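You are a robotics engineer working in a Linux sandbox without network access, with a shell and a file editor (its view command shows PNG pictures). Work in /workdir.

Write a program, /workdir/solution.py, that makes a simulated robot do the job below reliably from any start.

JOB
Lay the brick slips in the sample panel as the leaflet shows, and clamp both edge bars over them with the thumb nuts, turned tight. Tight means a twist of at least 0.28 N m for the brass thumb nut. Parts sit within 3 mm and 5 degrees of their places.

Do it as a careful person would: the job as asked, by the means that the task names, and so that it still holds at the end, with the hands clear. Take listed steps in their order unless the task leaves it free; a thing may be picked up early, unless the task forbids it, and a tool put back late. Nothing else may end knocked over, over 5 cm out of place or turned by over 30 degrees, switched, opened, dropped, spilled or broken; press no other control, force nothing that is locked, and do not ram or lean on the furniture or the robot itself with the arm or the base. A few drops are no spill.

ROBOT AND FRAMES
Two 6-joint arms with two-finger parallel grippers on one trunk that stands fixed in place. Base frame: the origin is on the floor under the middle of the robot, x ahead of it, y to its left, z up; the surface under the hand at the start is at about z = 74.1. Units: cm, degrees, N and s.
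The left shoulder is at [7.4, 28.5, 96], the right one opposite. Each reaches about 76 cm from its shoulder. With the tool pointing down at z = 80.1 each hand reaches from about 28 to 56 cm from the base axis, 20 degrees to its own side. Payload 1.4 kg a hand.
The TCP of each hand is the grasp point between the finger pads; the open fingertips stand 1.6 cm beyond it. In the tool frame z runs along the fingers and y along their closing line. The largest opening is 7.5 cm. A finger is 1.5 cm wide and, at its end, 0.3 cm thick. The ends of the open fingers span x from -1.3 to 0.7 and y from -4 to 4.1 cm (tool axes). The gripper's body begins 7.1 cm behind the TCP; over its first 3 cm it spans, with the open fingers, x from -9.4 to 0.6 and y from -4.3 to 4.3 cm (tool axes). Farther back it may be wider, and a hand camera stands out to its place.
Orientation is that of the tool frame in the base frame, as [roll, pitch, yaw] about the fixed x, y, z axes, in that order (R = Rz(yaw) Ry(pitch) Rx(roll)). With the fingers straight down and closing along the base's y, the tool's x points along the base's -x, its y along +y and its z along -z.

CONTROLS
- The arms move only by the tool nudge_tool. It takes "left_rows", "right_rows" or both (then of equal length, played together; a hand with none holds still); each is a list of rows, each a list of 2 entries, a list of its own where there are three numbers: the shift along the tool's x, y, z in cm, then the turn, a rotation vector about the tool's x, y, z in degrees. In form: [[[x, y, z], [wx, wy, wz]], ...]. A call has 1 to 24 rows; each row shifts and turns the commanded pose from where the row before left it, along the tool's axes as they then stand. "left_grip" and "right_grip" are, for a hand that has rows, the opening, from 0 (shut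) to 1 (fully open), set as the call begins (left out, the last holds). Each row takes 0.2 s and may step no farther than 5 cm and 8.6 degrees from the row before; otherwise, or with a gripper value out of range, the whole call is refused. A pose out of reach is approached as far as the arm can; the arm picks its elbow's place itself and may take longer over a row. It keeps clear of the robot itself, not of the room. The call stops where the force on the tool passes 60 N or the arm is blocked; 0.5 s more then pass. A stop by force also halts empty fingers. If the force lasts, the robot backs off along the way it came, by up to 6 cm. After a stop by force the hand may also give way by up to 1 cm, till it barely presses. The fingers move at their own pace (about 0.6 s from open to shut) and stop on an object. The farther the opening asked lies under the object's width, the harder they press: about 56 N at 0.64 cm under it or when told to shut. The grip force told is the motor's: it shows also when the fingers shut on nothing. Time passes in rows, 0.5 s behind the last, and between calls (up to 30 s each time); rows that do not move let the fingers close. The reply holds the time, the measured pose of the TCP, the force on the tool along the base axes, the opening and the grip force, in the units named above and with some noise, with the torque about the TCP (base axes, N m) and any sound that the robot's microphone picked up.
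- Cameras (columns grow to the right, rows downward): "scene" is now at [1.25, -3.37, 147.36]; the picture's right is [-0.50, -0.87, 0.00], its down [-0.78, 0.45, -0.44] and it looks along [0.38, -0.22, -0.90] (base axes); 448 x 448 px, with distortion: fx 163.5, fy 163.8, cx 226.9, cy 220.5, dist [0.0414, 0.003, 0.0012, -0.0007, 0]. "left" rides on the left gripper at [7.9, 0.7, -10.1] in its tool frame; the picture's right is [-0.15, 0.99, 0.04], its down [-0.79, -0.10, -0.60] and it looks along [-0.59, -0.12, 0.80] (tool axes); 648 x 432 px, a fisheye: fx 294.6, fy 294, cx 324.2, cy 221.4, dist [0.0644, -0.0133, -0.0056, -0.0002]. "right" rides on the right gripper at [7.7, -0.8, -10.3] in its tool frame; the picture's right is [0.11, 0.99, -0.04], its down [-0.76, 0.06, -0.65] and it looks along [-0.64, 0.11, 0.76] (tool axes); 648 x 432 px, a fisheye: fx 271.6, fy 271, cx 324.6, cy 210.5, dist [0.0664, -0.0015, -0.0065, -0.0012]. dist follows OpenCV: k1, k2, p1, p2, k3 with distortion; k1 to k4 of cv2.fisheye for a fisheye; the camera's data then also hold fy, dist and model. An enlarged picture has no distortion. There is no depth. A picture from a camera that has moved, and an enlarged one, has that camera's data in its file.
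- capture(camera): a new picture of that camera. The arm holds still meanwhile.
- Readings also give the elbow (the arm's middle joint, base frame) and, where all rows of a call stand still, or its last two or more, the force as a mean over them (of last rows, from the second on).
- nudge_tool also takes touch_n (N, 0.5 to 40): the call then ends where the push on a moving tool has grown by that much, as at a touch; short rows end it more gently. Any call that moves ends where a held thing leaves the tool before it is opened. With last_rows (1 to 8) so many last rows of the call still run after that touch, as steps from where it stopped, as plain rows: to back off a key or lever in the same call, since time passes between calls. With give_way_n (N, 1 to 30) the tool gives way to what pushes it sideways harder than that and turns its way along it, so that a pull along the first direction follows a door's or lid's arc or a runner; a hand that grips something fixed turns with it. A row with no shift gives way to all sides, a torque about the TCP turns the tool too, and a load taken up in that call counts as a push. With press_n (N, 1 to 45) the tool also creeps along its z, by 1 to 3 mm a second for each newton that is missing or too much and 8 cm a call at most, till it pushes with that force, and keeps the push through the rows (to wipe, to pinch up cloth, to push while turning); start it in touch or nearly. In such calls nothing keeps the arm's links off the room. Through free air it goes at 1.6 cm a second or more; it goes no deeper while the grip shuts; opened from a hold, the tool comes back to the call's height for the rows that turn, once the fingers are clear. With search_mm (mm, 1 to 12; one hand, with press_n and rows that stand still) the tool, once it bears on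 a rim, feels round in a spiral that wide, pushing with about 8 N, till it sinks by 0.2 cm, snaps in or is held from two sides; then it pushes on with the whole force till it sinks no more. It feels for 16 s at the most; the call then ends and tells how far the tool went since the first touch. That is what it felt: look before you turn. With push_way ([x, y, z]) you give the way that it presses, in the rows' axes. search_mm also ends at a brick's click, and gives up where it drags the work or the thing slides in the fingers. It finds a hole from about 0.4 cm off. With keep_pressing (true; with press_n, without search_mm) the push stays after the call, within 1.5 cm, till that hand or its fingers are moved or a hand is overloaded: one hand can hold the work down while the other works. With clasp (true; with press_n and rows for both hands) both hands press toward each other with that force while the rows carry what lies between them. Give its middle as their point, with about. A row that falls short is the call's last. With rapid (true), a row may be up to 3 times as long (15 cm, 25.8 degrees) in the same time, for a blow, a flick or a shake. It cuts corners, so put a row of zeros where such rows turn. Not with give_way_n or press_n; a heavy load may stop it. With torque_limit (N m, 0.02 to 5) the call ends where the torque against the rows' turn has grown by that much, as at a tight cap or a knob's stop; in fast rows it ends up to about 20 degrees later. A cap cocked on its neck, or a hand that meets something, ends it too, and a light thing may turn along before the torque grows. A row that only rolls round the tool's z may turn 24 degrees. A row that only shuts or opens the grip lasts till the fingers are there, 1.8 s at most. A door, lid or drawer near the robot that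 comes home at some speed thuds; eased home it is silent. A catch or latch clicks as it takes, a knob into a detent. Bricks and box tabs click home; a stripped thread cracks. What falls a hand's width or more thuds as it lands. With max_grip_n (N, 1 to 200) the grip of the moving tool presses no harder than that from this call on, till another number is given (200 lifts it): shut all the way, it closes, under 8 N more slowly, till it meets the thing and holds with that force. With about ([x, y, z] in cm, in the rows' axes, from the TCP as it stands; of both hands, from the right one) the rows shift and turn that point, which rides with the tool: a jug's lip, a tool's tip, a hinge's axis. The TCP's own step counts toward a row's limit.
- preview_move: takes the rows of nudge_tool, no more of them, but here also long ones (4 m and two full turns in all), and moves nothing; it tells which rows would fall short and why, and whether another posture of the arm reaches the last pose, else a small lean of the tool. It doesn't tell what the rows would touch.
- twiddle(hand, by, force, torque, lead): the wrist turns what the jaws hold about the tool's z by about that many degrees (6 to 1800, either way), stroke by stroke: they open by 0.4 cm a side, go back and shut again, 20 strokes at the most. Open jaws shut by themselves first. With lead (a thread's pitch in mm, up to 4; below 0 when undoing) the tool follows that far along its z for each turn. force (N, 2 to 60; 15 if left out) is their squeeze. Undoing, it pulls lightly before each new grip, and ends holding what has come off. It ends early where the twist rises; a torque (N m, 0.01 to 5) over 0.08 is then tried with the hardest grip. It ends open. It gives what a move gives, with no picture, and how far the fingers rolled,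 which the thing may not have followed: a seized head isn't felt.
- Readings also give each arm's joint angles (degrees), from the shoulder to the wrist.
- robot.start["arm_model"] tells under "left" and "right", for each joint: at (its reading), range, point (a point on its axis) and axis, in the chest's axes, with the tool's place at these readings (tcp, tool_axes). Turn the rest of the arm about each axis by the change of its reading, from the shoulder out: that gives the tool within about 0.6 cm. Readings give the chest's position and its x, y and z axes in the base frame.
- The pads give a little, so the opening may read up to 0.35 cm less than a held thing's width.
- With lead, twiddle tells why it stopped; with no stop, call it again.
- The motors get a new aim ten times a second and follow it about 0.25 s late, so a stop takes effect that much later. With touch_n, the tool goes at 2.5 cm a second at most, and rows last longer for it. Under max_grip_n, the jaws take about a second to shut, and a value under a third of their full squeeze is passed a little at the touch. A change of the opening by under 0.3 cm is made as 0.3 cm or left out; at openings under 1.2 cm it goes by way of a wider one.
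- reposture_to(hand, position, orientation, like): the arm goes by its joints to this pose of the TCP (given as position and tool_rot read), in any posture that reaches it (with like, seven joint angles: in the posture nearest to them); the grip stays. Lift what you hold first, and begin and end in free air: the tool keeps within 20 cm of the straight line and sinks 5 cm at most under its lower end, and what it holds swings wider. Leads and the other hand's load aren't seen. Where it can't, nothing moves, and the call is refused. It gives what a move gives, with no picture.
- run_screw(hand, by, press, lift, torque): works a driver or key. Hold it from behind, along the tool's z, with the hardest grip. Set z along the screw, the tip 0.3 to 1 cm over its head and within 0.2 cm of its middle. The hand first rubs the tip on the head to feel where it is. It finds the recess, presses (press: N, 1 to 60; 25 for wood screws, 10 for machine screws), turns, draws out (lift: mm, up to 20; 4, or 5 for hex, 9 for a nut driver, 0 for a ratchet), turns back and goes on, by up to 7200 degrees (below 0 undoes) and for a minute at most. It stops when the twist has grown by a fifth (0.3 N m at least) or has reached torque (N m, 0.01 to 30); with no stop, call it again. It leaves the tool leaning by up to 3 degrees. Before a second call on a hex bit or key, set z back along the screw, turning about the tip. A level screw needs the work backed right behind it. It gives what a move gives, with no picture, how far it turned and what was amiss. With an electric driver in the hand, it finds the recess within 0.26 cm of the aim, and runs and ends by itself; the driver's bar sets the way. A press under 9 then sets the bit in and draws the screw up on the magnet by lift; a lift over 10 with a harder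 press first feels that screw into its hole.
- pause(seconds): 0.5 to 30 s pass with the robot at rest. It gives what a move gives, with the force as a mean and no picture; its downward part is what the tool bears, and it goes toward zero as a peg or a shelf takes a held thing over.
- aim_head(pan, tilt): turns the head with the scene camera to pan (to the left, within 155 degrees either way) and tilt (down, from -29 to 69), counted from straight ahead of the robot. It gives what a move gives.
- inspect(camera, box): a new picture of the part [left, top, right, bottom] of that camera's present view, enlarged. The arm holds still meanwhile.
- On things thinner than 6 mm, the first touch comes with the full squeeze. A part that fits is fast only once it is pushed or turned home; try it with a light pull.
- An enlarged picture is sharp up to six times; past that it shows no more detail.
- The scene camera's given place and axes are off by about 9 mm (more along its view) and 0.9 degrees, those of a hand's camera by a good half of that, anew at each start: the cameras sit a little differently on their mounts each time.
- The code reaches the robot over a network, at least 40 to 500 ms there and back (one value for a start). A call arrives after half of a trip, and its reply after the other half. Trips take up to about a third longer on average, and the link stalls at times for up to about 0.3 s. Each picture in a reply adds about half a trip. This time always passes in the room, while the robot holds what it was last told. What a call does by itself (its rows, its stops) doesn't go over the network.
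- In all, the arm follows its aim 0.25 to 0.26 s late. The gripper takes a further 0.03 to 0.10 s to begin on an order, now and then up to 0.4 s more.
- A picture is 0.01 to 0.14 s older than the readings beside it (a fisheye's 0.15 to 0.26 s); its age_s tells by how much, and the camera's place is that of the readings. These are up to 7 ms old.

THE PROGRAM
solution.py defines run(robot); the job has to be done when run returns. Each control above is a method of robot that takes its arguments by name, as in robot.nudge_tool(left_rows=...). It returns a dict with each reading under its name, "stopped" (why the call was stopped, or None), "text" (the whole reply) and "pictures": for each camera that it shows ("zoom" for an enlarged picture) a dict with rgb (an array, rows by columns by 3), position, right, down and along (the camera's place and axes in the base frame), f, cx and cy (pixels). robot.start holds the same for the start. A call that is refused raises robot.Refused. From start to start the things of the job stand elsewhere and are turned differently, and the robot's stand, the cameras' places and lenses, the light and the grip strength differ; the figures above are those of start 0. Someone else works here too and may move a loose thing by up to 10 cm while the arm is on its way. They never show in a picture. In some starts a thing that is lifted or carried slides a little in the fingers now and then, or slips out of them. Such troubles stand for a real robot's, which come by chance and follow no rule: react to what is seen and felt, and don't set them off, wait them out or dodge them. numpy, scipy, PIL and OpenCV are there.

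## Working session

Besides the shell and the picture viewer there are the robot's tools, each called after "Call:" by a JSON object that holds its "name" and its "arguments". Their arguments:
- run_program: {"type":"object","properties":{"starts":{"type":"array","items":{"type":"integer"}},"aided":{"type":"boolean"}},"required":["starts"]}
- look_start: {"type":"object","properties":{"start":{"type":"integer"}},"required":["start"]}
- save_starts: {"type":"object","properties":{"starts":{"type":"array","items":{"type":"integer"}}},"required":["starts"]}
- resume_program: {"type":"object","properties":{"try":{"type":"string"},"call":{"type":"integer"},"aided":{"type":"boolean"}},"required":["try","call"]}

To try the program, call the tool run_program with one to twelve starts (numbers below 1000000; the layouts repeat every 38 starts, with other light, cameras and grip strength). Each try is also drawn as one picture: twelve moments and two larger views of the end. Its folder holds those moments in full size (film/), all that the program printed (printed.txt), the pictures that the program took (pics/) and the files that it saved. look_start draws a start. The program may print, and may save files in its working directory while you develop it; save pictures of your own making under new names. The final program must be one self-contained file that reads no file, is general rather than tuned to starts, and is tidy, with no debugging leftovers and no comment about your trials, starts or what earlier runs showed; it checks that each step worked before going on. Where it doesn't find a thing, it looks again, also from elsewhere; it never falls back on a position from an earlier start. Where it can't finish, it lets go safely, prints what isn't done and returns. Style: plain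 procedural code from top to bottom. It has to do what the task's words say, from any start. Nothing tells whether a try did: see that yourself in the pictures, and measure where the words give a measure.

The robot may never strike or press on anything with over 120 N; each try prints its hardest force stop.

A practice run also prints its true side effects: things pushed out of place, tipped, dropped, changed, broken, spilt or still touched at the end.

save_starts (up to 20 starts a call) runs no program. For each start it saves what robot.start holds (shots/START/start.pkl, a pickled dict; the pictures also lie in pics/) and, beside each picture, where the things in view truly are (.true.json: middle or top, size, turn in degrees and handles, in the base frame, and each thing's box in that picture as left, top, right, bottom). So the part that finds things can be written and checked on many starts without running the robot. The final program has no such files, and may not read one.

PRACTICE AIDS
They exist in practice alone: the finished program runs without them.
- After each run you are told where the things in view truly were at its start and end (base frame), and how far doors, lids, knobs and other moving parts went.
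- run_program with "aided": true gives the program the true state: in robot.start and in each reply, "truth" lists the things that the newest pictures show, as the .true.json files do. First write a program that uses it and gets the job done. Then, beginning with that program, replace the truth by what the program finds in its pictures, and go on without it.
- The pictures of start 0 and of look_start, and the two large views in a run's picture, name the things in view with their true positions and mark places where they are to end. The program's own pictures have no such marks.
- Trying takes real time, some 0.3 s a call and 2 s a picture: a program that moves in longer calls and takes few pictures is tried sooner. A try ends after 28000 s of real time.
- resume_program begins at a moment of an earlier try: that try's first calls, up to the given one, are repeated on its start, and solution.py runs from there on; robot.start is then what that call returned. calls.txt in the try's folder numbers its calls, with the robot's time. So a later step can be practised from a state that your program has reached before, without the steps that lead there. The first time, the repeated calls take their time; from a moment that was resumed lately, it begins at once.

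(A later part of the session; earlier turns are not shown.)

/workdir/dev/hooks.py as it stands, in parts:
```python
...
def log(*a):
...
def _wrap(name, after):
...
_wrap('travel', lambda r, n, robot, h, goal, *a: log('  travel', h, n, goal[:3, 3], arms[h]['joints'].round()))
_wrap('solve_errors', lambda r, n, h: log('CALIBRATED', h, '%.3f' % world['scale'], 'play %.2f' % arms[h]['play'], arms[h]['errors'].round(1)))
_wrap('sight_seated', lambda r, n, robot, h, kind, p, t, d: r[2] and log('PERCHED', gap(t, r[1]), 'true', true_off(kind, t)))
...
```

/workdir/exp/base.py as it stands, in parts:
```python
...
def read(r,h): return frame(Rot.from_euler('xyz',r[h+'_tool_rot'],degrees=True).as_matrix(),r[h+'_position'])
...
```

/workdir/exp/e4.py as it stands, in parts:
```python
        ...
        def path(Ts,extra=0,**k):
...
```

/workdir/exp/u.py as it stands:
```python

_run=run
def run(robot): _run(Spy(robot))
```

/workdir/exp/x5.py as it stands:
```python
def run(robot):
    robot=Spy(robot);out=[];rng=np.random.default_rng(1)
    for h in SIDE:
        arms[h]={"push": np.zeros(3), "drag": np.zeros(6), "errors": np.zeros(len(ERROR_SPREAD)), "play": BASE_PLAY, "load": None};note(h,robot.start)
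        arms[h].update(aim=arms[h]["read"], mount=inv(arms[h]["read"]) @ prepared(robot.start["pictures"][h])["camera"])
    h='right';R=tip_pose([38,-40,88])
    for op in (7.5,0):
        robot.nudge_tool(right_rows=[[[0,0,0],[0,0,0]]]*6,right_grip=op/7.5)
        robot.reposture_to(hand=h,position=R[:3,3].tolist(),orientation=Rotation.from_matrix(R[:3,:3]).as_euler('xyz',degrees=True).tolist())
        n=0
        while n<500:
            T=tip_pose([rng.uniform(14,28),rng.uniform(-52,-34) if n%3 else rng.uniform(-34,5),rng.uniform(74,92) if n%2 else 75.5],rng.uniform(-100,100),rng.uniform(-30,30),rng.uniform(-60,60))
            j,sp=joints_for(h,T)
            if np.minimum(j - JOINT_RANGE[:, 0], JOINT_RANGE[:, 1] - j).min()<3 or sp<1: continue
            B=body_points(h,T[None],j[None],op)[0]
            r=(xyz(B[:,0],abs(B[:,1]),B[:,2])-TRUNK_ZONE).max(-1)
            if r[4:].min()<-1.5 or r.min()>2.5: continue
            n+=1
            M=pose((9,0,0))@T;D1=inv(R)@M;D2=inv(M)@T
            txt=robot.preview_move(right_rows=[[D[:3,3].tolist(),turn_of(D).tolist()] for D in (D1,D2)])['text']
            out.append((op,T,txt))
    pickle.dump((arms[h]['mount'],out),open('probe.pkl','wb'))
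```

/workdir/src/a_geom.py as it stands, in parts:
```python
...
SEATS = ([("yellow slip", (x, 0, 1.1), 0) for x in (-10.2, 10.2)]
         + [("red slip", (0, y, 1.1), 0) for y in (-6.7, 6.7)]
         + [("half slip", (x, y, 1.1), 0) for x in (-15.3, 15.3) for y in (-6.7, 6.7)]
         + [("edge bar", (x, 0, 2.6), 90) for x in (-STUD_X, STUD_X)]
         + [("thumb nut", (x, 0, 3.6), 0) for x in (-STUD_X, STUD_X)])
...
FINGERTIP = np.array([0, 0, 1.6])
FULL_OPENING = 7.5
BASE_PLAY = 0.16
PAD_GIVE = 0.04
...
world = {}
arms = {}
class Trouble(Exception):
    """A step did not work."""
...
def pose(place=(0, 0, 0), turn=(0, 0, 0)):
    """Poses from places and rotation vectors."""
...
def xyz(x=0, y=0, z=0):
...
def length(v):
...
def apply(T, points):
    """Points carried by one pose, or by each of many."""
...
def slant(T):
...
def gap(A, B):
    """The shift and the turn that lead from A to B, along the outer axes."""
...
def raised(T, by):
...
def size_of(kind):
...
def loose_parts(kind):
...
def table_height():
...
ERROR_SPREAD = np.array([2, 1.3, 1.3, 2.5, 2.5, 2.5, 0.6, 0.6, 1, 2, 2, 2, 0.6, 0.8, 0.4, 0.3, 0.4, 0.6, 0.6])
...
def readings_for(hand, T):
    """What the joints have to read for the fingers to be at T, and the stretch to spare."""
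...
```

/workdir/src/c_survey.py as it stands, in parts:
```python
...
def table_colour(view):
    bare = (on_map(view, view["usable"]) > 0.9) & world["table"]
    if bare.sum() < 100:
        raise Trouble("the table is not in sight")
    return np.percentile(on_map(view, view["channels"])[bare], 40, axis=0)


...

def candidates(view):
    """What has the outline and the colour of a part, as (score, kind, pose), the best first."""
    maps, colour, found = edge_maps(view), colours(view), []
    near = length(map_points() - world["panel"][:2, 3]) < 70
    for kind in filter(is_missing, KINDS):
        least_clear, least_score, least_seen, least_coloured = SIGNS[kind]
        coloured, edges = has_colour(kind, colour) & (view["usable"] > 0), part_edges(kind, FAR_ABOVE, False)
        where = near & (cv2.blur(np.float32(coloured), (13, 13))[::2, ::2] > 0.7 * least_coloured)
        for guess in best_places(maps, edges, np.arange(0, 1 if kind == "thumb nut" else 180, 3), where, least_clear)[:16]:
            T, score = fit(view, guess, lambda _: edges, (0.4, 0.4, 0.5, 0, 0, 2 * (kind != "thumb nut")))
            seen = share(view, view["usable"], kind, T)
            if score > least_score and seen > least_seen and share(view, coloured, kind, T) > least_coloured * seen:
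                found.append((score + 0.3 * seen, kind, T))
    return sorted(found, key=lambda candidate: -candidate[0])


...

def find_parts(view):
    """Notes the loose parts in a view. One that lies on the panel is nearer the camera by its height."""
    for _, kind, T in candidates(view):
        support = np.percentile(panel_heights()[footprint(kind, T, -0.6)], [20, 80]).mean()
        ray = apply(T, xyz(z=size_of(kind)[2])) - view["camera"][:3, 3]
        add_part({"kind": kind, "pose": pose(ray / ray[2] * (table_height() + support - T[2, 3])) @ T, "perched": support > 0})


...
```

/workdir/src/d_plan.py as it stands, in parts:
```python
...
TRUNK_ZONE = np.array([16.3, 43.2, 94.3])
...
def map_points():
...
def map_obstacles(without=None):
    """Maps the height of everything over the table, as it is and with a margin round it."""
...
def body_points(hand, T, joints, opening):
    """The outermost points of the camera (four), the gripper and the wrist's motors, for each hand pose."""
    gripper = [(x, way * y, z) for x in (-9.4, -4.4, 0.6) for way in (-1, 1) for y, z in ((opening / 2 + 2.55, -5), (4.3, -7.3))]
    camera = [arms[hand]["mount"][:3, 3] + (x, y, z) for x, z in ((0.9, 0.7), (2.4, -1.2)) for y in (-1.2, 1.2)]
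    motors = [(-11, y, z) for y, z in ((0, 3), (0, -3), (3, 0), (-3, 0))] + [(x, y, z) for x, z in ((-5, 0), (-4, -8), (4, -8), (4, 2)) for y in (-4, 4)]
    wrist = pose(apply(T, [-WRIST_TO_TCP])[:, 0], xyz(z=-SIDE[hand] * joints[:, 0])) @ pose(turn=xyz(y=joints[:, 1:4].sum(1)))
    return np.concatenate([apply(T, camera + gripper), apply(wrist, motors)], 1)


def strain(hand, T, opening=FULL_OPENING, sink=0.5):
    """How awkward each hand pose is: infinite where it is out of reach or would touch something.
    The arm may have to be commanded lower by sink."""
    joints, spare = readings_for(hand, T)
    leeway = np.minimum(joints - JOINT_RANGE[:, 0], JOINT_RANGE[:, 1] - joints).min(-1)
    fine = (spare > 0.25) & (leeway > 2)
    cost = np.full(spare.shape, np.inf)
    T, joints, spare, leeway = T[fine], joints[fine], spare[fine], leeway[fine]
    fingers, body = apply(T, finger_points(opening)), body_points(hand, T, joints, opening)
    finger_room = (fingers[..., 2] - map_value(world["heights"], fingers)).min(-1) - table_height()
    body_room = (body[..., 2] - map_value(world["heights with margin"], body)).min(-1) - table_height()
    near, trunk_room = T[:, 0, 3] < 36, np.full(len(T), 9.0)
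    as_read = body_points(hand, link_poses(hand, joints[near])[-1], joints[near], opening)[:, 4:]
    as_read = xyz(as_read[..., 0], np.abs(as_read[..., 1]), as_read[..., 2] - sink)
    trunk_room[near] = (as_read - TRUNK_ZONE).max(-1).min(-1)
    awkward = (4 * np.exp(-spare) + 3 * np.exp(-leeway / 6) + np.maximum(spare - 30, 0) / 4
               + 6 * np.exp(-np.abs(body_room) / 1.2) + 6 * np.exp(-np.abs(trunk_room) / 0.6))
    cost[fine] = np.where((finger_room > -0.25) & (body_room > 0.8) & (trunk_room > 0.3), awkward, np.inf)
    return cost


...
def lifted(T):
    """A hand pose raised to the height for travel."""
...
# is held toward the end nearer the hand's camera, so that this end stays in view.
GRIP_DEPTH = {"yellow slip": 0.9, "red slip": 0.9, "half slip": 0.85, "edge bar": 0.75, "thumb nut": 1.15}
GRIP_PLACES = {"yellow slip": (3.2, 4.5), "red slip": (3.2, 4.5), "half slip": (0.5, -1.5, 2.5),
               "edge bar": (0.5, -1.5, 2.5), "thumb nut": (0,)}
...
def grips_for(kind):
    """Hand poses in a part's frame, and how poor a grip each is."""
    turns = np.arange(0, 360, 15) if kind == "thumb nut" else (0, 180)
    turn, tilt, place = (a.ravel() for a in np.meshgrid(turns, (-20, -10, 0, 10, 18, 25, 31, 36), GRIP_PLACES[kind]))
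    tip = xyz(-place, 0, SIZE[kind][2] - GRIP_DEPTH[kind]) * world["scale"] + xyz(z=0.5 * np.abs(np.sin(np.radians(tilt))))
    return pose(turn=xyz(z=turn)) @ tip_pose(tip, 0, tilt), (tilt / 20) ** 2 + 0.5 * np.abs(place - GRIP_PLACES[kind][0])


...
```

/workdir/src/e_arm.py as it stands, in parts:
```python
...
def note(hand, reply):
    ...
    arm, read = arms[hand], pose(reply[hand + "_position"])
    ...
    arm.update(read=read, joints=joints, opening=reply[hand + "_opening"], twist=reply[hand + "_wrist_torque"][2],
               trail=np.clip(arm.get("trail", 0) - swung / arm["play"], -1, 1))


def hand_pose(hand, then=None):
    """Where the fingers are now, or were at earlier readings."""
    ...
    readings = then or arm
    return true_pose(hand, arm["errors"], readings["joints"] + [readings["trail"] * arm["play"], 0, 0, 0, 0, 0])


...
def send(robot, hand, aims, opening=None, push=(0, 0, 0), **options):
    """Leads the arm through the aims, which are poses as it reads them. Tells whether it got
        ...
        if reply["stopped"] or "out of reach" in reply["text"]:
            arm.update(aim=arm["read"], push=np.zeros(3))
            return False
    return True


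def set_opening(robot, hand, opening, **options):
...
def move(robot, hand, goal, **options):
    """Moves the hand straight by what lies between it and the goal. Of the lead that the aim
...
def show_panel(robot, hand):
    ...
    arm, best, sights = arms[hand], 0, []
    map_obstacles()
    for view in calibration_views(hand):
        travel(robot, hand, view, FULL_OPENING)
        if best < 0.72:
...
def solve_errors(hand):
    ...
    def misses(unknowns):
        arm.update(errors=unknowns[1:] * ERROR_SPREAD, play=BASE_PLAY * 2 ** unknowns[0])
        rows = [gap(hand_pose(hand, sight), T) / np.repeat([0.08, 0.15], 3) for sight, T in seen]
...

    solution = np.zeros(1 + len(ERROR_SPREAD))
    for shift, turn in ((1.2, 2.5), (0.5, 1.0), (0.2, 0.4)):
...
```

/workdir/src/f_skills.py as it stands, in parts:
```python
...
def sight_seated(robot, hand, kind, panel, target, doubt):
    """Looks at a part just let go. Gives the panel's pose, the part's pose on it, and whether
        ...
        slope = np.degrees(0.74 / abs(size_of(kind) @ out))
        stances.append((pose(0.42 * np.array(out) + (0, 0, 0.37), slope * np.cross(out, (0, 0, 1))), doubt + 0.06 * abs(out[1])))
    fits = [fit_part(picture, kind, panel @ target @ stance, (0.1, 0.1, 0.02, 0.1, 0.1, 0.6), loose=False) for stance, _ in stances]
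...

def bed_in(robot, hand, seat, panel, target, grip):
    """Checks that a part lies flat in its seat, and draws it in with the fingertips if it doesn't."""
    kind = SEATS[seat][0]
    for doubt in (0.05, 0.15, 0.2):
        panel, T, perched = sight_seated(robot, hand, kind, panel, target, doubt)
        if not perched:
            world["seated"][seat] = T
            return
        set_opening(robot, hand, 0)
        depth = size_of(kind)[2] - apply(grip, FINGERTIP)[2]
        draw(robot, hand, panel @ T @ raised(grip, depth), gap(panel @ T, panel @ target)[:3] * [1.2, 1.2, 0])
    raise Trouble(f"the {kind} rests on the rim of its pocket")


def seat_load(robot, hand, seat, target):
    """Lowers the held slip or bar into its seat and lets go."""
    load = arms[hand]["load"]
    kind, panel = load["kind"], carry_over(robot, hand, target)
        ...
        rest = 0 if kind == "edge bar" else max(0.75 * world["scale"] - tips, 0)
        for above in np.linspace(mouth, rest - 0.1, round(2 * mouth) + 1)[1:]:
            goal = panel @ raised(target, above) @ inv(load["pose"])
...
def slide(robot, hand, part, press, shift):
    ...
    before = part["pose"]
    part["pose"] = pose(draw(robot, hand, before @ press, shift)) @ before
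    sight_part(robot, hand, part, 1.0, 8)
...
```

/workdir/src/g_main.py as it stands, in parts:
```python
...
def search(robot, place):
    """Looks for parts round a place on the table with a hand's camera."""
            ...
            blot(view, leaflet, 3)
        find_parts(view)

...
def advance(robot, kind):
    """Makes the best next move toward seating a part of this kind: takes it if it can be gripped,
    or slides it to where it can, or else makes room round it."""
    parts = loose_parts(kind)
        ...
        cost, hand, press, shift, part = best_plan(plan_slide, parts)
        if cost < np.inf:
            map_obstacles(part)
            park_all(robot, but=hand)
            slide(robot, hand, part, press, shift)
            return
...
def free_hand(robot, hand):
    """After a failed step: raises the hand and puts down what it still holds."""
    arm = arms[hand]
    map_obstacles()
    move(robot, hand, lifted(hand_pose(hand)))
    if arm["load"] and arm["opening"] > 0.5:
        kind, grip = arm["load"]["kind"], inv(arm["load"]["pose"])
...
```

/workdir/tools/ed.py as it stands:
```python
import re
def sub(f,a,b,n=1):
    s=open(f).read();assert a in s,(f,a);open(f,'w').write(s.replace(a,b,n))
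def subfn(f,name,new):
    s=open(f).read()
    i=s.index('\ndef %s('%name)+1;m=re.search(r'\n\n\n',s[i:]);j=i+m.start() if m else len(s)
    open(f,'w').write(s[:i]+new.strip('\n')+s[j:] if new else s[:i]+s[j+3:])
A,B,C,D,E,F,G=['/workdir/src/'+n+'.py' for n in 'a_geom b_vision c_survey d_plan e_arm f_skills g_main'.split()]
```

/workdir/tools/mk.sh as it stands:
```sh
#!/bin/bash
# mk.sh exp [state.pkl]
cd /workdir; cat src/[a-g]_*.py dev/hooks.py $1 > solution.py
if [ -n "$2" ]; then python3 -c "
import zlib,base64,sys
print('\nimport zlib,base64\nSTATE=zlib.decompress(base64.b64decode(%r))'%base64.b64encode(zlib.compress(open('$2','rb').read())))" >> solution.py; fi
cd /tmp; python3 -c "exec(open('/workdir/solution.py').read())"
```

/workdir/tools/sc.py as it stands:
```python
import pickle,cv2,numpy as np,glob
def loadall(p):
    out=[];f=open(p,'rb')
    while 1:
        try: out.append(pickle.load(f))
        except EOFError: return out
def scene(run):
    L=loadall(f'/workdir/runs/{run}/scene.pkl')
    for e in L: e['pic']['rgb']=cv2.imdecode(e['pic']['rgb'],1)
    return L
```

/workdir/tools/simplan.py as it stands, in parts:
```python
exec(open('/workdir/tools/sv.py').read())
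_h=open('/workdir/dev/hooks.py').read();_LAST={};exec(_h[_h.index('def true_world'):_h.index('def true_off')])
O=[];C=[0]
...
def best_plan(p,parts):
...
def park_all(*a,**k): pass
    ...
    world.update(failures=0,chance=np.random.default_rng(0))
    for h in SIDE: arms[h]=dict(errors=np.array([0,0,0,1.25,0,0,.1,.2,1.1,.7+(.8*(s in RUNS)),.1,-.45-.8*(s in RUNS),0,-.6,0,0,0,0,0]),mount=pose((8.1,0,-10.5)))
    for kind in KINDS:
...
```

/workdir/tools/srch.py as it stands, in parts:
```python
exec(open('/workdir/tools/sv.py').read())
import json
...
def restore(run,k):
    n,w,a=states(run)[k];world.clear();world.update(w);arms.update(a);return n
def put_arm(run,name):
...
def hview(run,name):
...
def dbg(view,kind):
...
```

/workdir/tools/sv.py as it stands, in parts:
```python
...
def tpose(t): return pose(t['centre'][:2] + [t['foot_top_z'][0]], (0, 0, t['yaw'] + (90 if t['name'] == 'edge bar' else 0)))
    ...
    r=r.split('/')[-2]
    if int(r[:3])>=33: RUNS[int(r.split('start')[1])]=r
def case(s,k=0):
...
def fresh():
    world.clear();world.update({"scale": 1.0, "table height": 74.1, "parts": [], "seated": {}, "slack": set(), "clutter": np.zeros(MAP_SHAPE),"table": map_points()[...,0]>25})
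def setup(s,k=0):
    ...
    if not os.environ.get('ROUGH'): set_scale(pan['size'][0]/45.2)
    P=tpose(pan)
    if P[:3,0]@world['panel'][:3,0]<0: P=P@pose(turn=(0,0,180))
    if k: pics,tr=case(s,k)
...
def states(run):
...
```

```bash
cd /workdir && cp -r src /tmp/src_036 && cat > /tmp/e.py <<'E'
import sys;sys.path.insert(0,'/workdir/tools')
from ed import *
# fixed play
sub(A,'BASE_PLAY = 0.16','BASE_PLAY = 0.14')
sub(E,'swung / arm["play"]','swung / BASE_PLAY')
sub(E,'readings["trail"] * arm["play"]','readings["trail"] * BASE_PLAY')
sub(E,'arm.update(errors=unknowns[1:] * ERROR_SPREAD, play=BASE_PLAY * 2 ** unknowns[0])','arm["errors"] = unknowns * ERROR_SPREAD')
sub(E,'np.zeros(1 + len(ERROR_SPREAD))','np.zeros(len(ERROR_SPREAD))')
sub(G,'"play": BASE_PLAY, "load": None}','"barred": [], "load": None}')
sub('/workdir/dev/hooks.py'," 'play %.2f' % arms[h]['play'],","")
sub('/workdir/tools/simplan.py',"mount=pose","barred=[],mount=pose")
sub('/workdir/tools/srch.py',"arms.update(a);","arms.update(a);[x.setdefault('barred',[]) for x in a.values()];map_obstacles();")
# table colour
sub(C,'''> 0.9) & world["table"]
''','''> 0.9) & world["table"] & (world["room"] > 2)
''')
sub(G,'''            map_obstacles()
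            search(robot, xyz(x, y + world["panel"][1, 3], table_height()))''','''            map_obstacles()
            with suppress(Trouble):
                search(robot, xyz(x, y + world["panel"][1, 3], table_height()))''')
# nuts
sub(D,'''    turns = np.arange(0, 360, 15) if kind == "thumb nut" else (0, 180)
    turn, tilt, place = (a.ravel() for a in np.meshgrid(turns, (-20, -10, 0, 10, 18, 25, 31, 36), GRIP_PLACES[kind]))
''','''    turns, tilts = (0, 180), (-20, -10, 0, 10, 18, 25, 31, 36)
    if kind == "thumb nut":
        turns, tilts = np.arange(0, 360, 15), tilts + (40, 44, 47, 50)
    turn, tilt, place = (a.ravel() for a in np.meshgrid(turns, tilts, GRIP_PLACES[kind]))
''')
sub(D,'"half slip": 0.85, "edge bar"','"half slip": 0.8, "edge bar"')
# trunk
sub(D,'''((opening / 2 + 2.55, -5), (4.3, -7.3))]
''','''((opening / 2 + 2.55, -5), (4.3, -7.3))]
    gripper += [(1.5, 0, -4), (1.2, 0, -8), (2.5, 0, -19)]
''')
sub(D,'''               + 6 * np.exp(-np.abs(body_room) / 1.2) + 6 * np.exp(-np.abs(trunk_room) / 0.6))
''','''               + 6 * np.exp(-np.abs(body_room) / 1.2) + 7 * np.exp(-np.abs(trunk_room)))
    for barred in arms[hand]["barred"]:
        unlike = (((T - barred) / [0.35, 0.35, 0.35, 6]) ** 2).sum((1, 2))
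        awkward = np.maximum(awkward, 15 * np.exp(-unlike))
''')
sub(E,'''            arm.update(aim=arm["read"], push=np.zeros(3))
''','''            arm.update(aim=arm["read"], push=np.zeros(3))
            if "robot's body" in reply["text"]:
                arm["barred"].append(hand_pose(hand))
''')
sub(G,'''    move(robot, hand, lifted(hand_pose(hand)))
''','''    if hand_pose(hand)[2, 3] < TRUNK_ZONE[2]:
        move(robot, hand, lifted(hand_pose(hand)))
        move(robot, hand, lifted(pose(xyz(np.clip(26 - hand_pose(hand)[0, 3], 0, 5))) @ hand_pose(hand)))
''')
sub(G,'"""After a failed step: raises the hand and puts down what it still holds."""','"""After a failed step: takes the hand up and away from the trunk, and puts down what it still holds."""')
# descent
sub(F,'for above in np.linspace(mouth, rest - 0.1, round(2 * mouth) + 1)[1:]:','for above in [*np.linspace(mouth, rest - 0.1, round(2 * mouth) + 1)[1:], rest - 0.1]:')
# rub
subfn(F,'bed_in','''
def bed_in(robot, hand, seat, panel, target, grip):
    """Rubs a slip to and fro under the fingertips, which takes it off its pocket's rim, and checks
    that a slip or bar lies flat in its seat."""
    kind, T, way = SEATS[seat][0], target, (panel @ target)[:3, 0]
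    touch = raised(grip, size_of(kind)[2] - apply(grip, FINGERTIP)[2])
    for doubt in (0.12, 0.18, 0.25):
        if kind != "edge bar":
            set_opening(robot, hand, 0)
            draw(robot, hand, panel @ T @ touch, [far * way / length(way) for far in (0.8, -1.6)])
        panel, T, perched = sight_seated(robot, hand, kind, panel, target, doubt)
        if not perched:
            world["seated"][seat] = T
            return
        way = gap(panel @ T, panel @ target)[:3] * [1, 1, 0]
    raise Trouble(f"the {kind} rests on the rim of its pocket")
''')
sub(F,'doubt + 0.06 * abs(out[1])))','doubt))')
subfn(F,'draw','''
def draw(robot, hand, touch, shifts):
    """Presses the shut fingers down at a pose, draws them along and rises. Gives how far they went."""
    arm = arms[hand]
    move(robot, hand, raised(touch, 1.2))
    move(robot, hand, raised(touch, -0.2), touch_n=25)
    going = send(robot, hand, [arm["aim"]] * 4, push=xyz(z=-7))
    for shift in shifts:
        aims = [pose(share * shift) @ arm["aim"] for share in np.linspace(0, 1, int(5 + length(shift) / 0.7))]
        going = going and send(robot, hand, aims, push=xyz(z=-7) + 4 * shift / length(shift))
    send(robot, hand, [arm["aim"]] * 4)
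    gone = apply(hand_pose(hand) - touch, FINGERTIP) * [1, 1, 0]
    move(robot, hand, raised(hand_pose(hand), 5.5))
    return gone
''')
sub(F,'before @ press, shift)) @ before','before @ press, [shift])) @ before')
sub(G,'''        if cost < np.inf:
            map_obstacles(part)
            park_all(robot, but=hand)
            slide''','''        if cost < np.inf and kind != "thumb nut":
            map_obstacles(part)
            park_all(robot, but=hand)
            slide''')
sub(G,'''    or slides it to where it can, or else makes room round it."""''','''    or slides it to where it can (a nut would tip over), or else makes room round it."""''')
open('/workdir/dev/hooks.py','a').write('''_wrap('draw', lambda r, n, robot, h, touch, shifts: log('  DRAWN', r))
''')
E
python3 /tmp/e.py; cat > /tmp/t.py <<'E'
exec(open('/workdir/tools/srch.py').read())
run='036_start9';restore(run,-1);world['parts']=[p for p in world['parts'] if p['kind']!='edge bar']
ims=[]
for n in ('702_right','705_right','721_right'):
    print(n);ims.append(dbg(hview(run,n),'edge bar'))
restore(run,-1)
cost,hand,press,shift,part=best_plan(plan_slide,loose_parts('edge bar'));print(cost,hand,shift,readings_for(hand,part['pose']@press)[0])
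for run in ('036_start26','036_start33'):
  for k,(n,w,a) in enumerate(states(run)):
    if len(w['seated'])==11:
        restore(run,k);t=time.time();c,h,g,seat,T,p=best_plan(plan_move,loose_parts('thumb nut'));print(run,c,h,slant(g),seat,T[:3,3],readings_for(h,p['pose']@g),time.time()-t);break
E
python3 /tmp/t.py
```

```text
702_right
   [ 17.41 -39.42  72.92] 85 score 0.56 seen 1.00 col 0.98 [-0.52 -0.07 -0.01]
   [ 16.61 -47.47  72.41] 84 score 0.34 seen 1.00 col 0.68 [-0.22 -0.07 -0.01]
   [ 39.04 -49.73  73.03] 84 score 0.42 seen 0.83 col 0.24 [-0.37  0.02  0.1 ]
   [ 42.52 -50.35  72.77] 94 score 0.29 seen 0.88 col 0.26 [-0.3  -0.02  0.03]
   [ 18.02 -32.2   72.59] 85 score 0.33 seen 1.00 col 0.65 [-0.43 -0.09 -0.03]
705_right
   [ 17.89 -39.49  73.02] 85 score 0.77 seen 0.47 col 0.99 [-0.91 -0.04  0.01]
   [ 18.46 -32.16  72.68] 86 score 0.20 seen 0.83 col 0.58 [-0.69 -0.07 -0.01]
   [ 19.99 -29.28  72.54] 74 score 0.24 seen 0.96 col 0.42 [-0.45 -0.17 -0.08]
   [ 11.61 -44.03  72.76] 36 score 0.14 seen 0.24 col 0.96 [-0.99 -0.04  0.01]
721_right
   [ 17.55 -39.42  72.94] 84 score 0.80 seen 0.70 col 0.93 [-0.63 -0.03  0.01]
   [ 18.24 -32.12  72.8 ] 85 score 0.34 seen 0.98 col 0.62 [-0.34 -0.07 -0.01]
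   [ 20.12 -29.04  72.57] 75 score 0.28 seen 1.00 col 0.40 [-0.37 -0.21 -0.12]
8.325680273114994 right [ -0. -11.   0.] [-53.46  35.3  126.72  51.38  94.76  73.47]
036_start26 20.425472396755854 right 46.99999999999999 None [ 50.   -42.    75.21] (array([-8.94, 76.82, 40.33, 12.69, 95.78,  2.8 ]), np.float64(1.4311649900856551)) 0.4026021957397461
036_start33 21.494864390767475 right 46.99999999999999 None [35.    3.   72.36] (array([-16.92,  76.87,  43.45,  13.06,  88.61,   1.41]), np.float64(1.6553379325018938)) 0.48874592781066895
```

```bash
cd /workdir && cat > /tmp/e.py <<'E'
import sys;sys.path.insert(0,'/workdir/tools')
from ed import *
sub(C,'def candidates(view):','def candidates(view, lenience):')
sub(C,'if score > least_score and','if score + lenience > least_score and')
sub(C,'def find_parts(view):','def find_parts(view, lenience=0.0):')
sub(C,'in candidates(view):','in candidates(view, lenience):')
sub(G,'        find_parts(view)','        find_parts(view, lenience=0.1)')
sub('/workdir/tools/sv.py','if int(r[:3])>=33:','if 33<=int(r[:3])<=35:')
sub('/workdir/tools/sv.py','''"table": map_points()[...,0]>25})''','''"table": map_points()[...,0]>25});map_obstacles()''')
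sub('/workdir/tools/sv.py','''    P=tpose(pan)
''','''    P=tpose(pan);map_obstacles()
''')
E
python3 /tmp/e.py; (OMP_NUM_THREADS=1 python3 tools/simplan.py $(seq 0 2 37) > /tmp/sp0.txt 2>&1 &) ; OMP_NUM_THREADS=1 python3 tools/simplan.py $(seq 1 2 37) > /tmp/sp1.txt 2>&1; sleep 20; sort -n /tmp/sp0.txt /tmp/sp1.txt; tools/mk.sh exp/u.py
```

```text
0  Y:R-1,R2, R:R0,s7,R0, H:R1,L2,d8/2,R-2,d12/5,R5, E:R-2,R7, T:R-2,R5, 4s
1  Y:R-2,L-1, R:R1,R2, H:L-2,L1,d11/3,R-2,d11/5,R1, E:R-3,L-1, T:s7,R-3,s10,L-3, 6s
2  Y:R-1,L1, R:R0,s8,R1, H:R6,L8,d12/6,L3,d11/7,R2, E:R-3,L4, T:R-2,s6,L-2, 9s
3  Y:R-1,L-1, R:R0,L1, H:L-2,R-0,R7,R11, E:R-1,d12/7,d8/4,R7, T:R-3,L-3, 8s
4  Y:R-1,R2, R:R0,R1, H:L-2,R1,R2,R7, E:R0,d12/7,d12/4,L0, T:R-2,R6, 4s
5  Y:R-1,L-1, R:R-0,L2, H:L-2,R-2,R0,d12/6,L6, E:d3/4,L-1,d12/6,R6, T:R-3,s6,L-3, 5s
6  Y:R-1,L2, R:R0,d11/5,R1, H:L-1,R2,d12/6,d8/2,R-2,d12/7,R10, E:R-2,s17,L-2, T:R0,s8,L-1, 8s
7  Y:R-1,L-1, R:R0,s7,R1, H:L-2,L4,d12/4,R-0,d11/6,d8/3,R-2, E:R-3,R5, T:R-3,s7,L-3, 8s
8  Y:R-1,R2, R:R1,R6, H:L-1,L1,R6,d12/6,R4, E:R-3,L-2, T:s6,L-3,s7,R-3, 8s
9  Y:R-1,L1, R:R0,R1, H:L-2,R-2,R1,L2, E:d11/6,R-1,d12/9,d12/6,d8/2,L-3, T:R-3,s5,L-3, 8s
10  Y:R-1,L1, R:R0,L3, H:R-2,L1,L8,d11/3,R-2, E:R1,R15, T:R-3,s7,L-2, 8s
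11  Y:R-1,L-1, R:R0,R4, H:L-2,R4,d12/5,R2,d12/7,d11/4,L2, E:R-3,L-3, T:s6,L-3,s7,R-3, 10s
12  Y:R-1,R2, R:R0,s14,R7, H:L-2,R3,R7,L8, E:R-3,R4, T:s7,R-3,s15,L1, 9s
13  Y:R-1,ROOMs14,d12/6,d8/2,R2, R:L1,s8,R1, H:L-2,L-2,R-2,R0, E:R-3,d12/9,d12/6,d5/2,L-3, T:L-3,s4,R-3, 8s
14  Y:R-1,L-1, R:R-0,L3, H:R-2,L-2,L-2,R-0, E:R-2,L-1, T:L-3,R-2, 5s
15  Y:R-1,L0, R:R-0,R0, H:L-1,L0,R3,d12/8,d12/4,R0, E:R-3,L-2, T:R2,s6,L-3, 7s
16  Y:L-1,s9,R1, R:R0,R2, H:L-2,R-2,L-2,d8/2,R-2, E:d12/6,d12/3,R-1,d12/9,d8/6,d8/2,L-3, T:R-3,s5,L-3, 9s
17  Y:R-1,d3/9,d5/9,L5, R:R-0,L3, H:L-2,L-1,R0,R4, E:R-0,d12/9,s18,L-3, T:s6,L-3,s6,R-3, 8s
18  Y:R-2,L-1, R:R0,L2, H:L-2,R-1,L0,R6, E:L-1,R0, T:R-3,s6,L-3, 7s
19  Y:R-1,L1, R:R0,R2, H:L-1,R3,L4,d8/3,R-1, E:R-3,R4, T:s5,R-3,s7,L-3, 7s
20  Y:R-1,L-1, R:R1,d2/1,R1, H:R0,L3,R7,d11/3,L-1, E:d11/3,R-2,d12/7,d11/4,d5/1,L-3, T:R-2,R4, 10s
21  Y:R-1,L-1, R:L0,R1, H:R-2,R-1,L3,d8/2,L-1, E:L-3,R-3, T:R-3,s6,L-3, 3s
22  Y:R-1,L0, R:R0,R6, H:L-2,R-2,L2,R6, E:R-3,L-3, T:s5,L-3,s8,R-3, 8s
23  Y:R-1,R2, R:L2,R2, H:R-2,L1,L3,d11/3,R-1, E:d5/6,L0,d12/8,d3/4,R2, T:R-3,R4, 7s
24  Y:R-1,R2, R:R-0,s7,R0, H:R-1,L6,R8,d12/5,R6, E:R-2,R10, T:R-3,s12,R3, 9s
25  Y:R-1,L1, R:R0,R1, H:L-2,R-1,L7,d12/4,R-1, E:R-3,R5, T:R-1,s8,L-3, 7s
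26  Y:L-1,L8, R:R0,R1, H:L-1,R-1,L5,R5, E:R-3,L-3, T:s7,R-3,s18,L-3, 4s
27  Y:R-1,L-1, R:R0,R0, H:L-2,L-0,R2,R2, E:d12/4,R0,d12/8,L0, T:R-3,L-1, 7s
28  Y:R-1,d8/2,L0, R:R0,R1, H:L-2,R1,R6,d11/3,R4, E:R-2,d12/8,d12/5,d11/2,R3, T:R-2,s6,L-3, 9s
29  Y:R-1,L-0, R:R0,R8, H:L-1,R6,d8/2,L2,d12/5,d5/2,R-2, E:R-3,L-2, T:s7,R-3,s8,L-3, 9s
30  Y:L-1,d2/8,R3, R:R0,R0, H:L-2,R-2,R3,d12/5,d5/2,R4, E:L1,d8/2,s5,R-2, T:R-3,R6, 5s
31  Y:R-1,L-1, R:R0,s9,R3, H:L-2,R-2,L-0,d12/3,R-2, E:L-3,R-3, T:R-2,s7,L-3, 3s
32  Y:R-1,L2, R:R0,L4, H:R-2,R-2,L-1,L3, E:d12/6,R1,d12/10,d11/6,d8/2,L-3, T:s5,R-3,s10,L-3, 8s
33  Y:R-1,L1, R:R-0,L2, H:R-2,L4,d3/2,R-1,d12/12,d8/6,d11/3,s14,R7, E:R-3,L4, T:s6,R-3,s14,L-1, 9s
34  Y:R-1,L-1, R:R-0,L1, H:L-2,R-2,L0,R1, E:d12/6,L-0,d12/7,R-2, T:L-3,s4,R-3, 7s
35  Y:R-1,L0, R:R0,L3, H:L-2,R1,d8/2,L4,d12/5,R1, E:R-3,R5, T:s6,R-3,s7,L-3, 6s
36  Y:R-1,L2, R:R0,R0, H:L-2,R4,L5,R7, E:R-3,R5, T:L-1,s7,R-3, 5s
37  Y:R-1,L-1, R:R0,R0, H:L-1,R0,R2,d11/4,L-0, E:R8,d12/5,R5, T:R-3,R4, 6s
```

Call:
{"name": "run_program", "arguments": {"starts": [9,26,33,34,12,16,32,6], "aided": true}}

```text
start 9: the program ran to its end; ended at 810 s after 455 calls; force stops 0; side effects: none; picture: runs/038_start9/film.png
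truly, at the start (base frame, cm): sample panel middle [33.7, -26.0, 75.8], turned -95.0 degrees; yellow brick slip middle [26.9, 21.5, 74.3], turned -103.0 degrees; yellow brick slip middle [34.5, 4.3, 74.3], turned 168.0 degrees; red brick slip middle [24.3, -74.2, 74.3], turned 99.0 degrees; red brick slip middle [26.1, -56.7, 74.3], turned -12.0 degrees; brown half slip middle [52.8, 17.8, 74.3], turned 90.0 degrees; brown half slip middle [36.6, 15.5, 74.3], turned 100.0 degrees; brown half slip middle [50.3, -47.7, 74.3], turned -75.0 degrees; brown half slip middle [46.7, -64.8, 74.3], turned 120.0 degrees; edge bar middle [18.5, -14.1, 74.0], turned -5.0 degrees; edge bar middle [16.9, -38.9, 74.0], turned -4.0 degrees; brass thumb nut middle [56.4, -6.1, 74.3], turned -13.0 degrees; brass thumb nut middle [51.0, -30.5, 74.3], turned -32.0 degrees; leaflet middle [68.6, -30.5, 86.0], turned -98.0 degrees; fence nut middle [42.3, 34.7, 74.2], turned -85.0 degrees
truly, at the end (base frame, cm): sample panel middle [33.7, -26.0, 75.8], turned -95.0 degrees; yellow brick slip middle [34.6, -15.2, 75.6], turned -95.0 degrees; yellow brick slip middle [32.8, -37.0, 75.6], turned 85.0 degrees; red brick slip middle [26.5, -25.3, 75.6], turned -95.0 degrees; red brick slip middle [41.0, -26.5, 75.6], turned 85.0 degrees; brown half slip middle [42.4, -10.3, 75.6], turned 85.0 degrees; brown half slip middle [28.0, -9.1, 75.6], turned 85.0 degrees; brown half slip middle [39.4, -43.1, 75.6], turned -95.0 degrees; brown half slip middle [25.2, -41.9, 75.6], turned 85.0 degrees; edge bar middle [18.5, -14.1, 74.0], turned -5.0 degrees; edge bar middle [16.9, -38.9, 74.0], turned -4.0 degrees; brass thumb nut middle [56.4, -6.1, 74.3], turned -13.0 degrees; brass thumb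 nut middle [51.0, -30.5, 74.3], turned -32.0 degrees; cross screwdriver middle [34.7, 51.8, 75.0], turned 93.0 degrees
A step failed: the arm did not arrive.
A step failed: the arm did not arrive.
A step failed: the arm did not arrive.
A step failed: the arm did not arrive.
A step failed: the arm did not arrive.
A step failed: the arm did not arrive.
Giving up: the step failed 6 times.
Not done: 2 x edge bar, 2 x thumb nut

start 26: the program ran to its end; ended at 1201 s after 673 calls; force stops 0; side effects: none; picture: runs/038_start26/film.png
truly, at the start (base frame, cm): sample panel middle [45.9, -4.8, 76.8], turned -96.0 degrees; yellow brick slip middle [40.5, 44.6, 75.3], turned -121.0 degrees; yellow brick slip middle [47.5, 25.2, 75.3], turned 1.0 degrees; red brick slip middle [35.6, -33.4, 75.3], turned -5.0 degrees; red brick slip middle [40.3, -50.5, 75.3], turned -94.0 degrees; brown half slip middle [67.0, 23.6, 75.3], turned -165.0 degrees; brown half slip middle [56.1, 40.6, 75.3], turned -54.0 degrees; brown half slip middle [68.2, -37.7, 75.3], turned -166.0 degrees; brown half slip middle [55.1, -45.8, 75.3], turned 0.0 degrees; edge bar middle [32.1, 13.4, 75.0], turned 0.0 degrees; edge bar middle [29.1, -16.2, 75.0], turned -6.0 degrees; brass thumb nut middle [61.2, -7.1, 75.3], turned 90.0 degrees; brass thumb nut middle [74.2, -42.5, 75.3], turned -53.0 degrees
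truly, at the end (base frame, cm): sample panel middle [45.9, -4.8, 76.8], turned -96.0 degrees; yellow brick slip middle [46.9, 5.9, 76.5], turned 84.0 degrees; yellow brick slip middle [44.9, -15.3, 76.5], turned -96.0 degrees; red brick slip middle [52.9, -5.4, 76.5], turned 84.0 degrees; red brick slip middle [38.9, -4.0, 76.5], turned 85.0 degrees; brown half slip middle [54.5, 10.5, 76.5], turned 84.0 degrees; brown half slip middle [40.5, 11.9, 76.5], turned 84.0 degrees; brown half slip middle [37.4, -20.0, 76.5], turned -96.0 degrees; brown half slip middle [51.3, -21.3, 76.5], turned 84.0 degrees; edge bar middle [48.1, 17.3, 77.8], turned 84.0 degrees; edge bar middle [43.7, -26.7, 77.8], turned -95.0 degrees; brass thumb nut middle [43.7, -26.8, 79.1], turned -25.0 degrees; brass thumb nut middle [48.1, 17.3, 79.1], turned -31.0 degrees
The panel is laid and both thumb nuts are tight.

start 33: the program ran to its end; ended at 1313 s after 765 calls; force stops 0; side effects: none; picture: runs/038_start33/film.png
truly, at the start (base frame, cm): sample panel middle [46.7, -13.2, 75.2], turned -103.0 degrees; yellow brick slip middle [45.9, 30.9, 73.8], turned 91.0 degrees; yellow brick slip middle [35.9, -41.9, 73.8], turned -3.0 degrees; red brick slip middle [42.5, 14.7, 73.8], turned -6.0 degrees; red brick slip middle [33.1, -56.6, 73.8], turned 13.0 degrees; brown half slip middle [64.4, 15.2, 73.8], turned -63.0 degrees; brown half slip middle [63.7, -4.3, 73.8], turned 80.0 degrees; brown half slip middle [61.3, -31.1, 73.8], turned -86.0 degrees; brown half slip middle [49.5, -52.3, 73.8], turned 40.0 degrees; edge bar middle [30.3, -2.4, 73.6], turned -9.0 degrees; edge bar middle [29.7, -25.7, 73.6], turned -14.0 degrees; brass thumb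 nut middle [61.1, -16.2, 73.8], turned -80.0 degrees
truly, at the end (base frame, cm): sample panel middle [46.7, -13.2, 75.2], turned -103.0 degrees; yellow brick slip middle [48.8, -3.6, 75.0], turned 77.0 degrees; yellow brick slip middle [44.6, -22.8, 75.0], turned 77.0 degrees; red brick slip middle [53.1, -14.5, 75.0], turned 78.0 degrees; red brick slip middle [40.4, -11.8, 75.0], turned 77.0 degrees; brown half slip middle [43.6, 2.7, 75.0], turned -102.0 degrees; brown half slip middle [56.3, -0.2, 75.0], turned 77.0 degrees; brown half slip middle [37.1, -26.3, 75.0], turned -103.0 degrees; brown half slip middle [49.8, -29.1, 75.0], turned 77.0 degrees; edge bar middle [42.2, -33.3, 76.2], turned -102.0 degrees; edge bar middle [51.1, 6.8, 76.2], turned 78.0 degrees; brass thumb nut middle [42.2, -33.3, 77.4], turned -168.0 degrees; brass thumb nut middle [51.1, 6.9, 77.4], turned -158.0 degrees; cross screwdriver middle [41.5, 55.2, 74.6], turned 12.0 degrees
A step failed: the thumb nut is not in the fingers.
The panel is laid and both thumb nuts are tight.

start 34: the program ran to its end; ended at 1190 s after 617 calls; force stops 0; side effects: none; picture: runs/038_start34/film.png
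truly, at the start (base frame, cm): sample panel middle [35.8, -16.9, 76.9], turned -101.0 degrees; yellow brick slip middle [35.2, 26.8, 75.5], turned 71.0 degrees; yellow brick slip middle [30.9, -46.0, 75.5], turned 14.0 degrees; red brick slip middle [37.6, 9.9, 75.5], turned -7.0 degrees; red brick slip middle [30.8, -65.6, 75.5], turned 64.0 degrees; brown half slip middle [55.2, 8.4, 75.5], turned -28.0 degrees; brown half slip middle [47.9, 17.6, 75.5], turned 74.0 degrees; brown half slip middle [58.3, -48.2, 75.5], turned -23.0 degrees; brown half slip middle [47.2, -57.2, 75.5], turned -125.0 degrees; edge bar middle [21.4, -5.3, 75.3], turned 1.0 degrees; edge bar middle [18.0, -34.7, 75.3], turned -7.0 degrees; brass thumb nut middle [50.6, 29.3, 75.5], turned 168.0 degrees; brass thumb nut middle [51.9, -33.9, 75.5], turned -70.0 degrees; leaflet middle [69.4, -17.7, 88.6], turned -102.0 degrees
truly, at the end (base frame, cm): sample panel middle [35.8, -16.9, 76.9], turned -100.0 degrees; yellow brick slip middle [37.5, -7.5, 76.6], turned -100.0 degrees; yellow brick slip middle [34.1, -26.2, 76.6], turned 80.0 degrees; red brick slip middle [29.7, -15.8, 76.6], turned -100.0 degrees; red brick slip middle [41.9, -17.9, 76.6], turned -100.0 degrees; brown half slip middle [44.4, -4.1, 76.6], turned -100.0 degrees; brown half slip middle [32.3, -1.8, 76.6], turned -100.0 degrees; brown half slip middle [27.1, -29.6, 76.6], turned 80.0 degrees; brown half slip middle [39.3, -31.8, 76.6], turned 80.0 degrees; edge bar middle [39.3, 2.4, 77.8], turned 79.0 degrees; edge bar middle [32.3, -36.2, 77.8], turned 80.0 degrees; brass thumb nut middle [39.3, 2.4, 79.0], turned 152.0 degrees; brass thumb nut middle [32.3, -36.1, 79.0], turned 93.0 degrees; cross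 screwdriver middle [31.7, 51.9, 76.5], turned 26.0 degrees
The panel is laid and both thumb nuts are tight.

start 12: the program ran to its end; ended at 1539 s after 727 calls; force stops 0; side effects: none; picture: runs/038_start12/film.png
truly, at the start (base frame, cm): sample panel middle [45.6, -23.0, 77.1], turned -91.0 degrees; yellow brick slip middle [39.8, 6.3, 75.5], turned -1.0 degrees; yellow brick slip middle [35.8, -52.0, 75.5], turned -3.0 degrees; red brick slip middle [41.0, 24.9, 75.5], turned -3.0 degrees; red brick slip middle [34.4, -64.0, 75.5], turned 23.0 degrees; brown half slip middle [63.9, 8.4, 75.5], turned -12.0 degrees; brown half slip middle [38.9, 15.1, 75.5], turned -16.0 degrees; brown half slip middle [57.2, -51.5, 75.5], turned 179.0 degrees; brown half slip middle [61.1, -65.5, 75.5], turned 151.0 degrees; edge bar middle [31.0, -10.1, 75.2], turned -1.0 degrees; edge bar middle [29.9, -34.6, 75.2], turned -1.0 degrees; brass thumb nut middle [66.8, 1.1, 75.5], turned 102.0 degrees; brass thumb nut middle [60.6, -9.5, 75.5], turned -25.0 degrees; fence nut middle [49.6, 38.6, 75.4], turned -98.0 degrees; fence nut middle [50.3, 44.6, 75.4], turned -48.0 degrees
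truly, at the end (base frame, cm): sample panel middle [45.6, -23.0, 77.1], turned -91.0 degrees; yellow brick slip middle [45.9, -12.1, 76.8], turned 89.0 degrees; yellow brick slip middle [45.4, -34.1, 76.8], turned -91.0 degrees; red brick slip middle [52.9, -23.1, 76.8], turned 89.0 degrees; red brick slip middle [38.3, -22.9, 76.8], turned 89.0 degrees; brown half slip middle [53.2, -6.8, 76.8], turned -91.0 degrees; brown half slip middle [38.8, -6.4, 76.8], turned -91.0 degrees; brown half slip middle [52.4, -39.5, 76.8], turned 89.0 degrees; brown half slip middle [38.0, -39.4, 76.8], turned 88.0 degrees; edge bar middle [45.1, -45.8, 78.1], turned -91.0 degrees; edge bar middle [46.2, -0.2, 78.1], turned -91.0 degrees; brass thumb nut middle [46.1, -0.2, 79.5], turned -6.0 degrees; brass thumb nut middle [45.1, -45.8, 79.5], turned 160.0 degrees; cross screwdriver middle [36.3, 57.4, 76.2], turned 86.0 degrees
A step failed: the arm did not arrive.
The panel is laid and both thumb nuts are tight.

start 16: the program ran to its end; ended at 1346 s after 776 calls; force stops 0; side effects: none; picture: runs/038_start16/film.png
truly, at the start (base frame, cm): sample panel middle [36.3, -10.1, 76.2], turned -87.0 degrees; yellow brick slip middle [37.0, 17.5, 74.7], turned -176.0 degrees; yellow brick slip middle [25.7, 34.1, 74.7], turned -124.0 degrees; red brick slip middle [26.6, -46.2, 74.7], turned 89.0 degrees; red brick slip middle [58.8, -49.1, 74.7], turned -175.0 degrees; brown half slip middle [54.0, 21.7, 74.7], turned -114.0 degrees; brown half slip middle [43.9, 36.9, 74.7], turned 52.0 degrees; brown half slip middle [47.6, -37.2, 74.7], turned -173.0 degrees; brown half slip middle [62.9, -29.9, 74.7], turned 84.0 degrees; edge bar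 middle [19.3, 5.0, 74.5], turned 8.0 degrees; edge bar middle [21.2, -20.2, 74.5], turned 4.0 degrees; brass thumb nut middle [62.9, 32.1, 74.7], turned -5.0 degrees; brass thumb nut middle [40.0, -47.8, 74.7], turned 41.0 degrees; fence nut middle [36.0, 51.9, 74.7], turned -59.0 degrees; fence nut middle [34.9, 58.3, 74.7], turned -46.0 degrees; handle knob middle [48.6, 52.1, 76.3], turned -143.0 degrees
truly, at the end (base frame, cm): sample panel middle [36.3, -10.1, 76.2], turned -87.0 degrees; yellow brick slip middle [35.8, 0.2, 75.9], turned 93.0 degrees; yellow brick slip middle [36.9, -20.4, 75.9], turned 93.0 degrees; red brick slip middle [29.5, -10.4, 75.9], turned -87.0 degrees; red brick slip middle [43.1, -9.8, 75.9], turned -87.0 degrees; brown half slip middle [28.8, 4.9, 75.9], turned -87.0 degrees; brown half slip middle [42.2, 5.7, 75.9], turned -87.0 degrees; brown half slip middle [30.3, -26.0, 75.9], turned -87.0 degrees; brown half slip middle [43.9, -25.1, 75.9], turned -87.0 degrees; edge bar middle [35.1, 11.3, 77.2], turned -87.0 degrees; edge bar middle [37.4, -31.5, 77.2], turned 93.0 degrees; brass thumb nut middle [35.1, 11.3, 78.5], turned -58.0 degrees; brass thumb nut middle [37.4, -31.5, 78.5], turned 91.0 degrees; cross screwdriver middle [28.3, 61.8, 75.5], turned 87.0 degrees; fence nut middle [34.9, 58.3, 74.7], turned -46.0 degrees; fence nut middle [36.0, 51.9, 74.7], turned -59.0 degrees
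A step failed: the edge bar is not where it was.
A step failed: no edge bar can be reached.
The panel is laid and both thumb nuts are tight.

start 32: the program ran to its end; ended at 846 s after 462 calls; force stops 0; side effects: none; picture: runs/038_start32/film.png
truly, at the start (base frame, cm): sample panel middle [34.6, -16.5, 77.0], turned -89.0 degrees; yellow brick slip middle [25.8, 14.8, 75.5], turned -19.0 degrees; yellow brick slip middle [27.7, -47.7, 75.5], turned -6.0 degrees; red brick slip middle [25.4, 31.2, 75.5], turned 75.0 degrees; red brick slip middle [40.3, -61.2, 75.5], turned -168.0 degrees; brown half slip middle [58.3, 10.4, 75.5], turned -47.0 degrees; brown half slip middle [55.7, 23.7, 75.5], turned 26.0 degrees; brown half slip middle [24.7, -60.0, 75.5], turned -93.0 degrees; brown half slip middle [47.2, -46.8, 75.5], turned 9.0 degrees; edge bar middle [19.1, -3.2, 75.2], turned 2.0 degrees; edge bar middle [19.2, -28.7, 75.2], turned 8.0 degrees; brass thumb nut middle [48.3, -20.5, 75.5], turned 36.0 degrees; brass thumb nut middle [60.6, -43.9, 75.5], turned 167.0 degrees
truly, at the end (base frame, cm): sample panel middle [34.6, -16.5, 77.0], turned -89.0 degrees; yellow brick slip middle [34.4, -5.8, 76.7], turned -89.0 degrees; yellow brick slip middle [34.9, -27.0, 76.7], turned 91.0 degrees; red brick slip middle [27.6, -16.5, 76.7], turned -89.0 degrees; red brick slip middle [41.5, -16.4, 76.7], turned -89.0 degrees; brown half slip middle [27.4, -0.8, 76.7], turned -89.0 degrees; brown half slip middle [41.2, -0.4, 76.7], turned -89.0 degrees; brown half slip middle [41.9, -32.2, 76.7], turned -89.0 degrees; brown half slip middle [28.0, -32.4, 76.7], turned -89.0 degrees; edge bar middle [19.1, -3.2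, 75.2], turned 2.0 degrees; edge bar middle [19.1, -40.6, 75.2], turned 8.0 degrees; brass thumb nut middle [48.3, -20.5, 75.5], turned 36.0 degrees; brass thumb nut middle [60.6, -43.9, 75.5], turned 167.0 degrees; cross screwdriver middle [21.8, 56.3, 76.3], turned 105.0 degrees; fence nut middle [35.8, 45.3, 75.4], turned -139.0 degrees; fence nut middle [37.3, 51.5, 75.4], turned -122.0 degrees
A step failed: the yellow slip sits badly in the fingers.
A step failed: the arm did not arrive.
A step failed: the arm did not arrive.
A step failed: the arm did not arrive.
A step failed: the arm did not arrive.
A step failed: the arm did not arrive.
A step failed: the arm did not arrive.
Giving up: the step failed 6 times.
Not done: 2 x edge bar, 2 x thumb nut

start 6: the program ran to its end; ended at 1081 s after 538 calls; force stops 0; side effects: none; picture: runs/038_start6/film.png
truly, at the start (base frame, cm): sample panel middle [37.1, -26.7, 76.8], turned -95.0 degrees; yellow brick slip middle [45.7, 20.8, 75.5], turned -20.0 degrees; yellow brick slip middle [26.5, -54.9, 75.5], turned 10.0 degrees; red brick slip middle [28.8, -66.2, 75.5], turned 171.0 degrees; red brick slip middle [21.7, -39.3, 75.5], turned -96.0 degrees; brown half slip middle [75.1, -8.8, 75.5], turned -128.0 degrees; brown half slip middle [43.4, 9.0, 75.5], turned -80.0 degrees; brown half slip middle [64.9, -66.7, 75.5], turned -138.0 degrees; brown half slip middle [45.8, -68.7, 75.5], turned 3.0 degrees; edge bar middle [22.2, -17.3, 75.3], turned -4.0 degrees; edge bar middle [29.2, 10.4, 75.3], turned -7.0 degrees; brass thumb nut middle [57.7, -16.1, 75.5], turned 34.0 degrees; brass thumb nut middle [59.4, -20.9, 75.5], turned 169.0 degrees
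truly, at the end (base frame, cm): sample panel middle [37.1, -26.7, 76.8], turned -95.0 degrees; yellow brick slip middle [38.0, -17.3, 76.6], turned -95.0 degrees; yellow brick slip middle [36.3, -36.1, 76.6], turned -95.0 degrees; red brick slip middle [43.4, -27.2, 76.6], turned -95.0 degrees; red brick slip middle [30.8, -26.1, 76.6], turned 85.0 degrees; brown half slip middle [71.8, -9.4, 75.5], turned -131.0 degrees; brown half slip middle [32.2, -12.0, 76.6], turned -95.0 degrees; brown half slip middle [29.7, -40.5, 76.6], turned -95.0 degrees; brown half slip middle [42.1, -41.4, 76.6], turned -95.0 degrees; edge bar middle [22.2, -17.3, 75.3], turned -4.0 degrees; edge bar middle [29.2, 10.4, 75.3], turned -7.0 degrees; brass thumb nut middle [40.7, 0.4, 75.5], turned 8.0 degrees; brass thumb nut middle [59.4, -20.9, 75.5], turned 169.0 degrees
A step failed: the half slip is not where it was.
A step failed: the half slip is not where it was.
A step failed: the half slip is not where it was.
A step failed: the thumb nut is not where it was.
A step failed: the arm did not arrive.
A step failed: the half slip is not where it was.
A step failed: the half slip is not where it was.
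A step failed: the half slip is not where it was.
A step failed: the half slip is not where it was.
Giving up: the step failed 6 times.
Not done: 1 x half slip, 2 x edge bar, 2 x thumb nut
```

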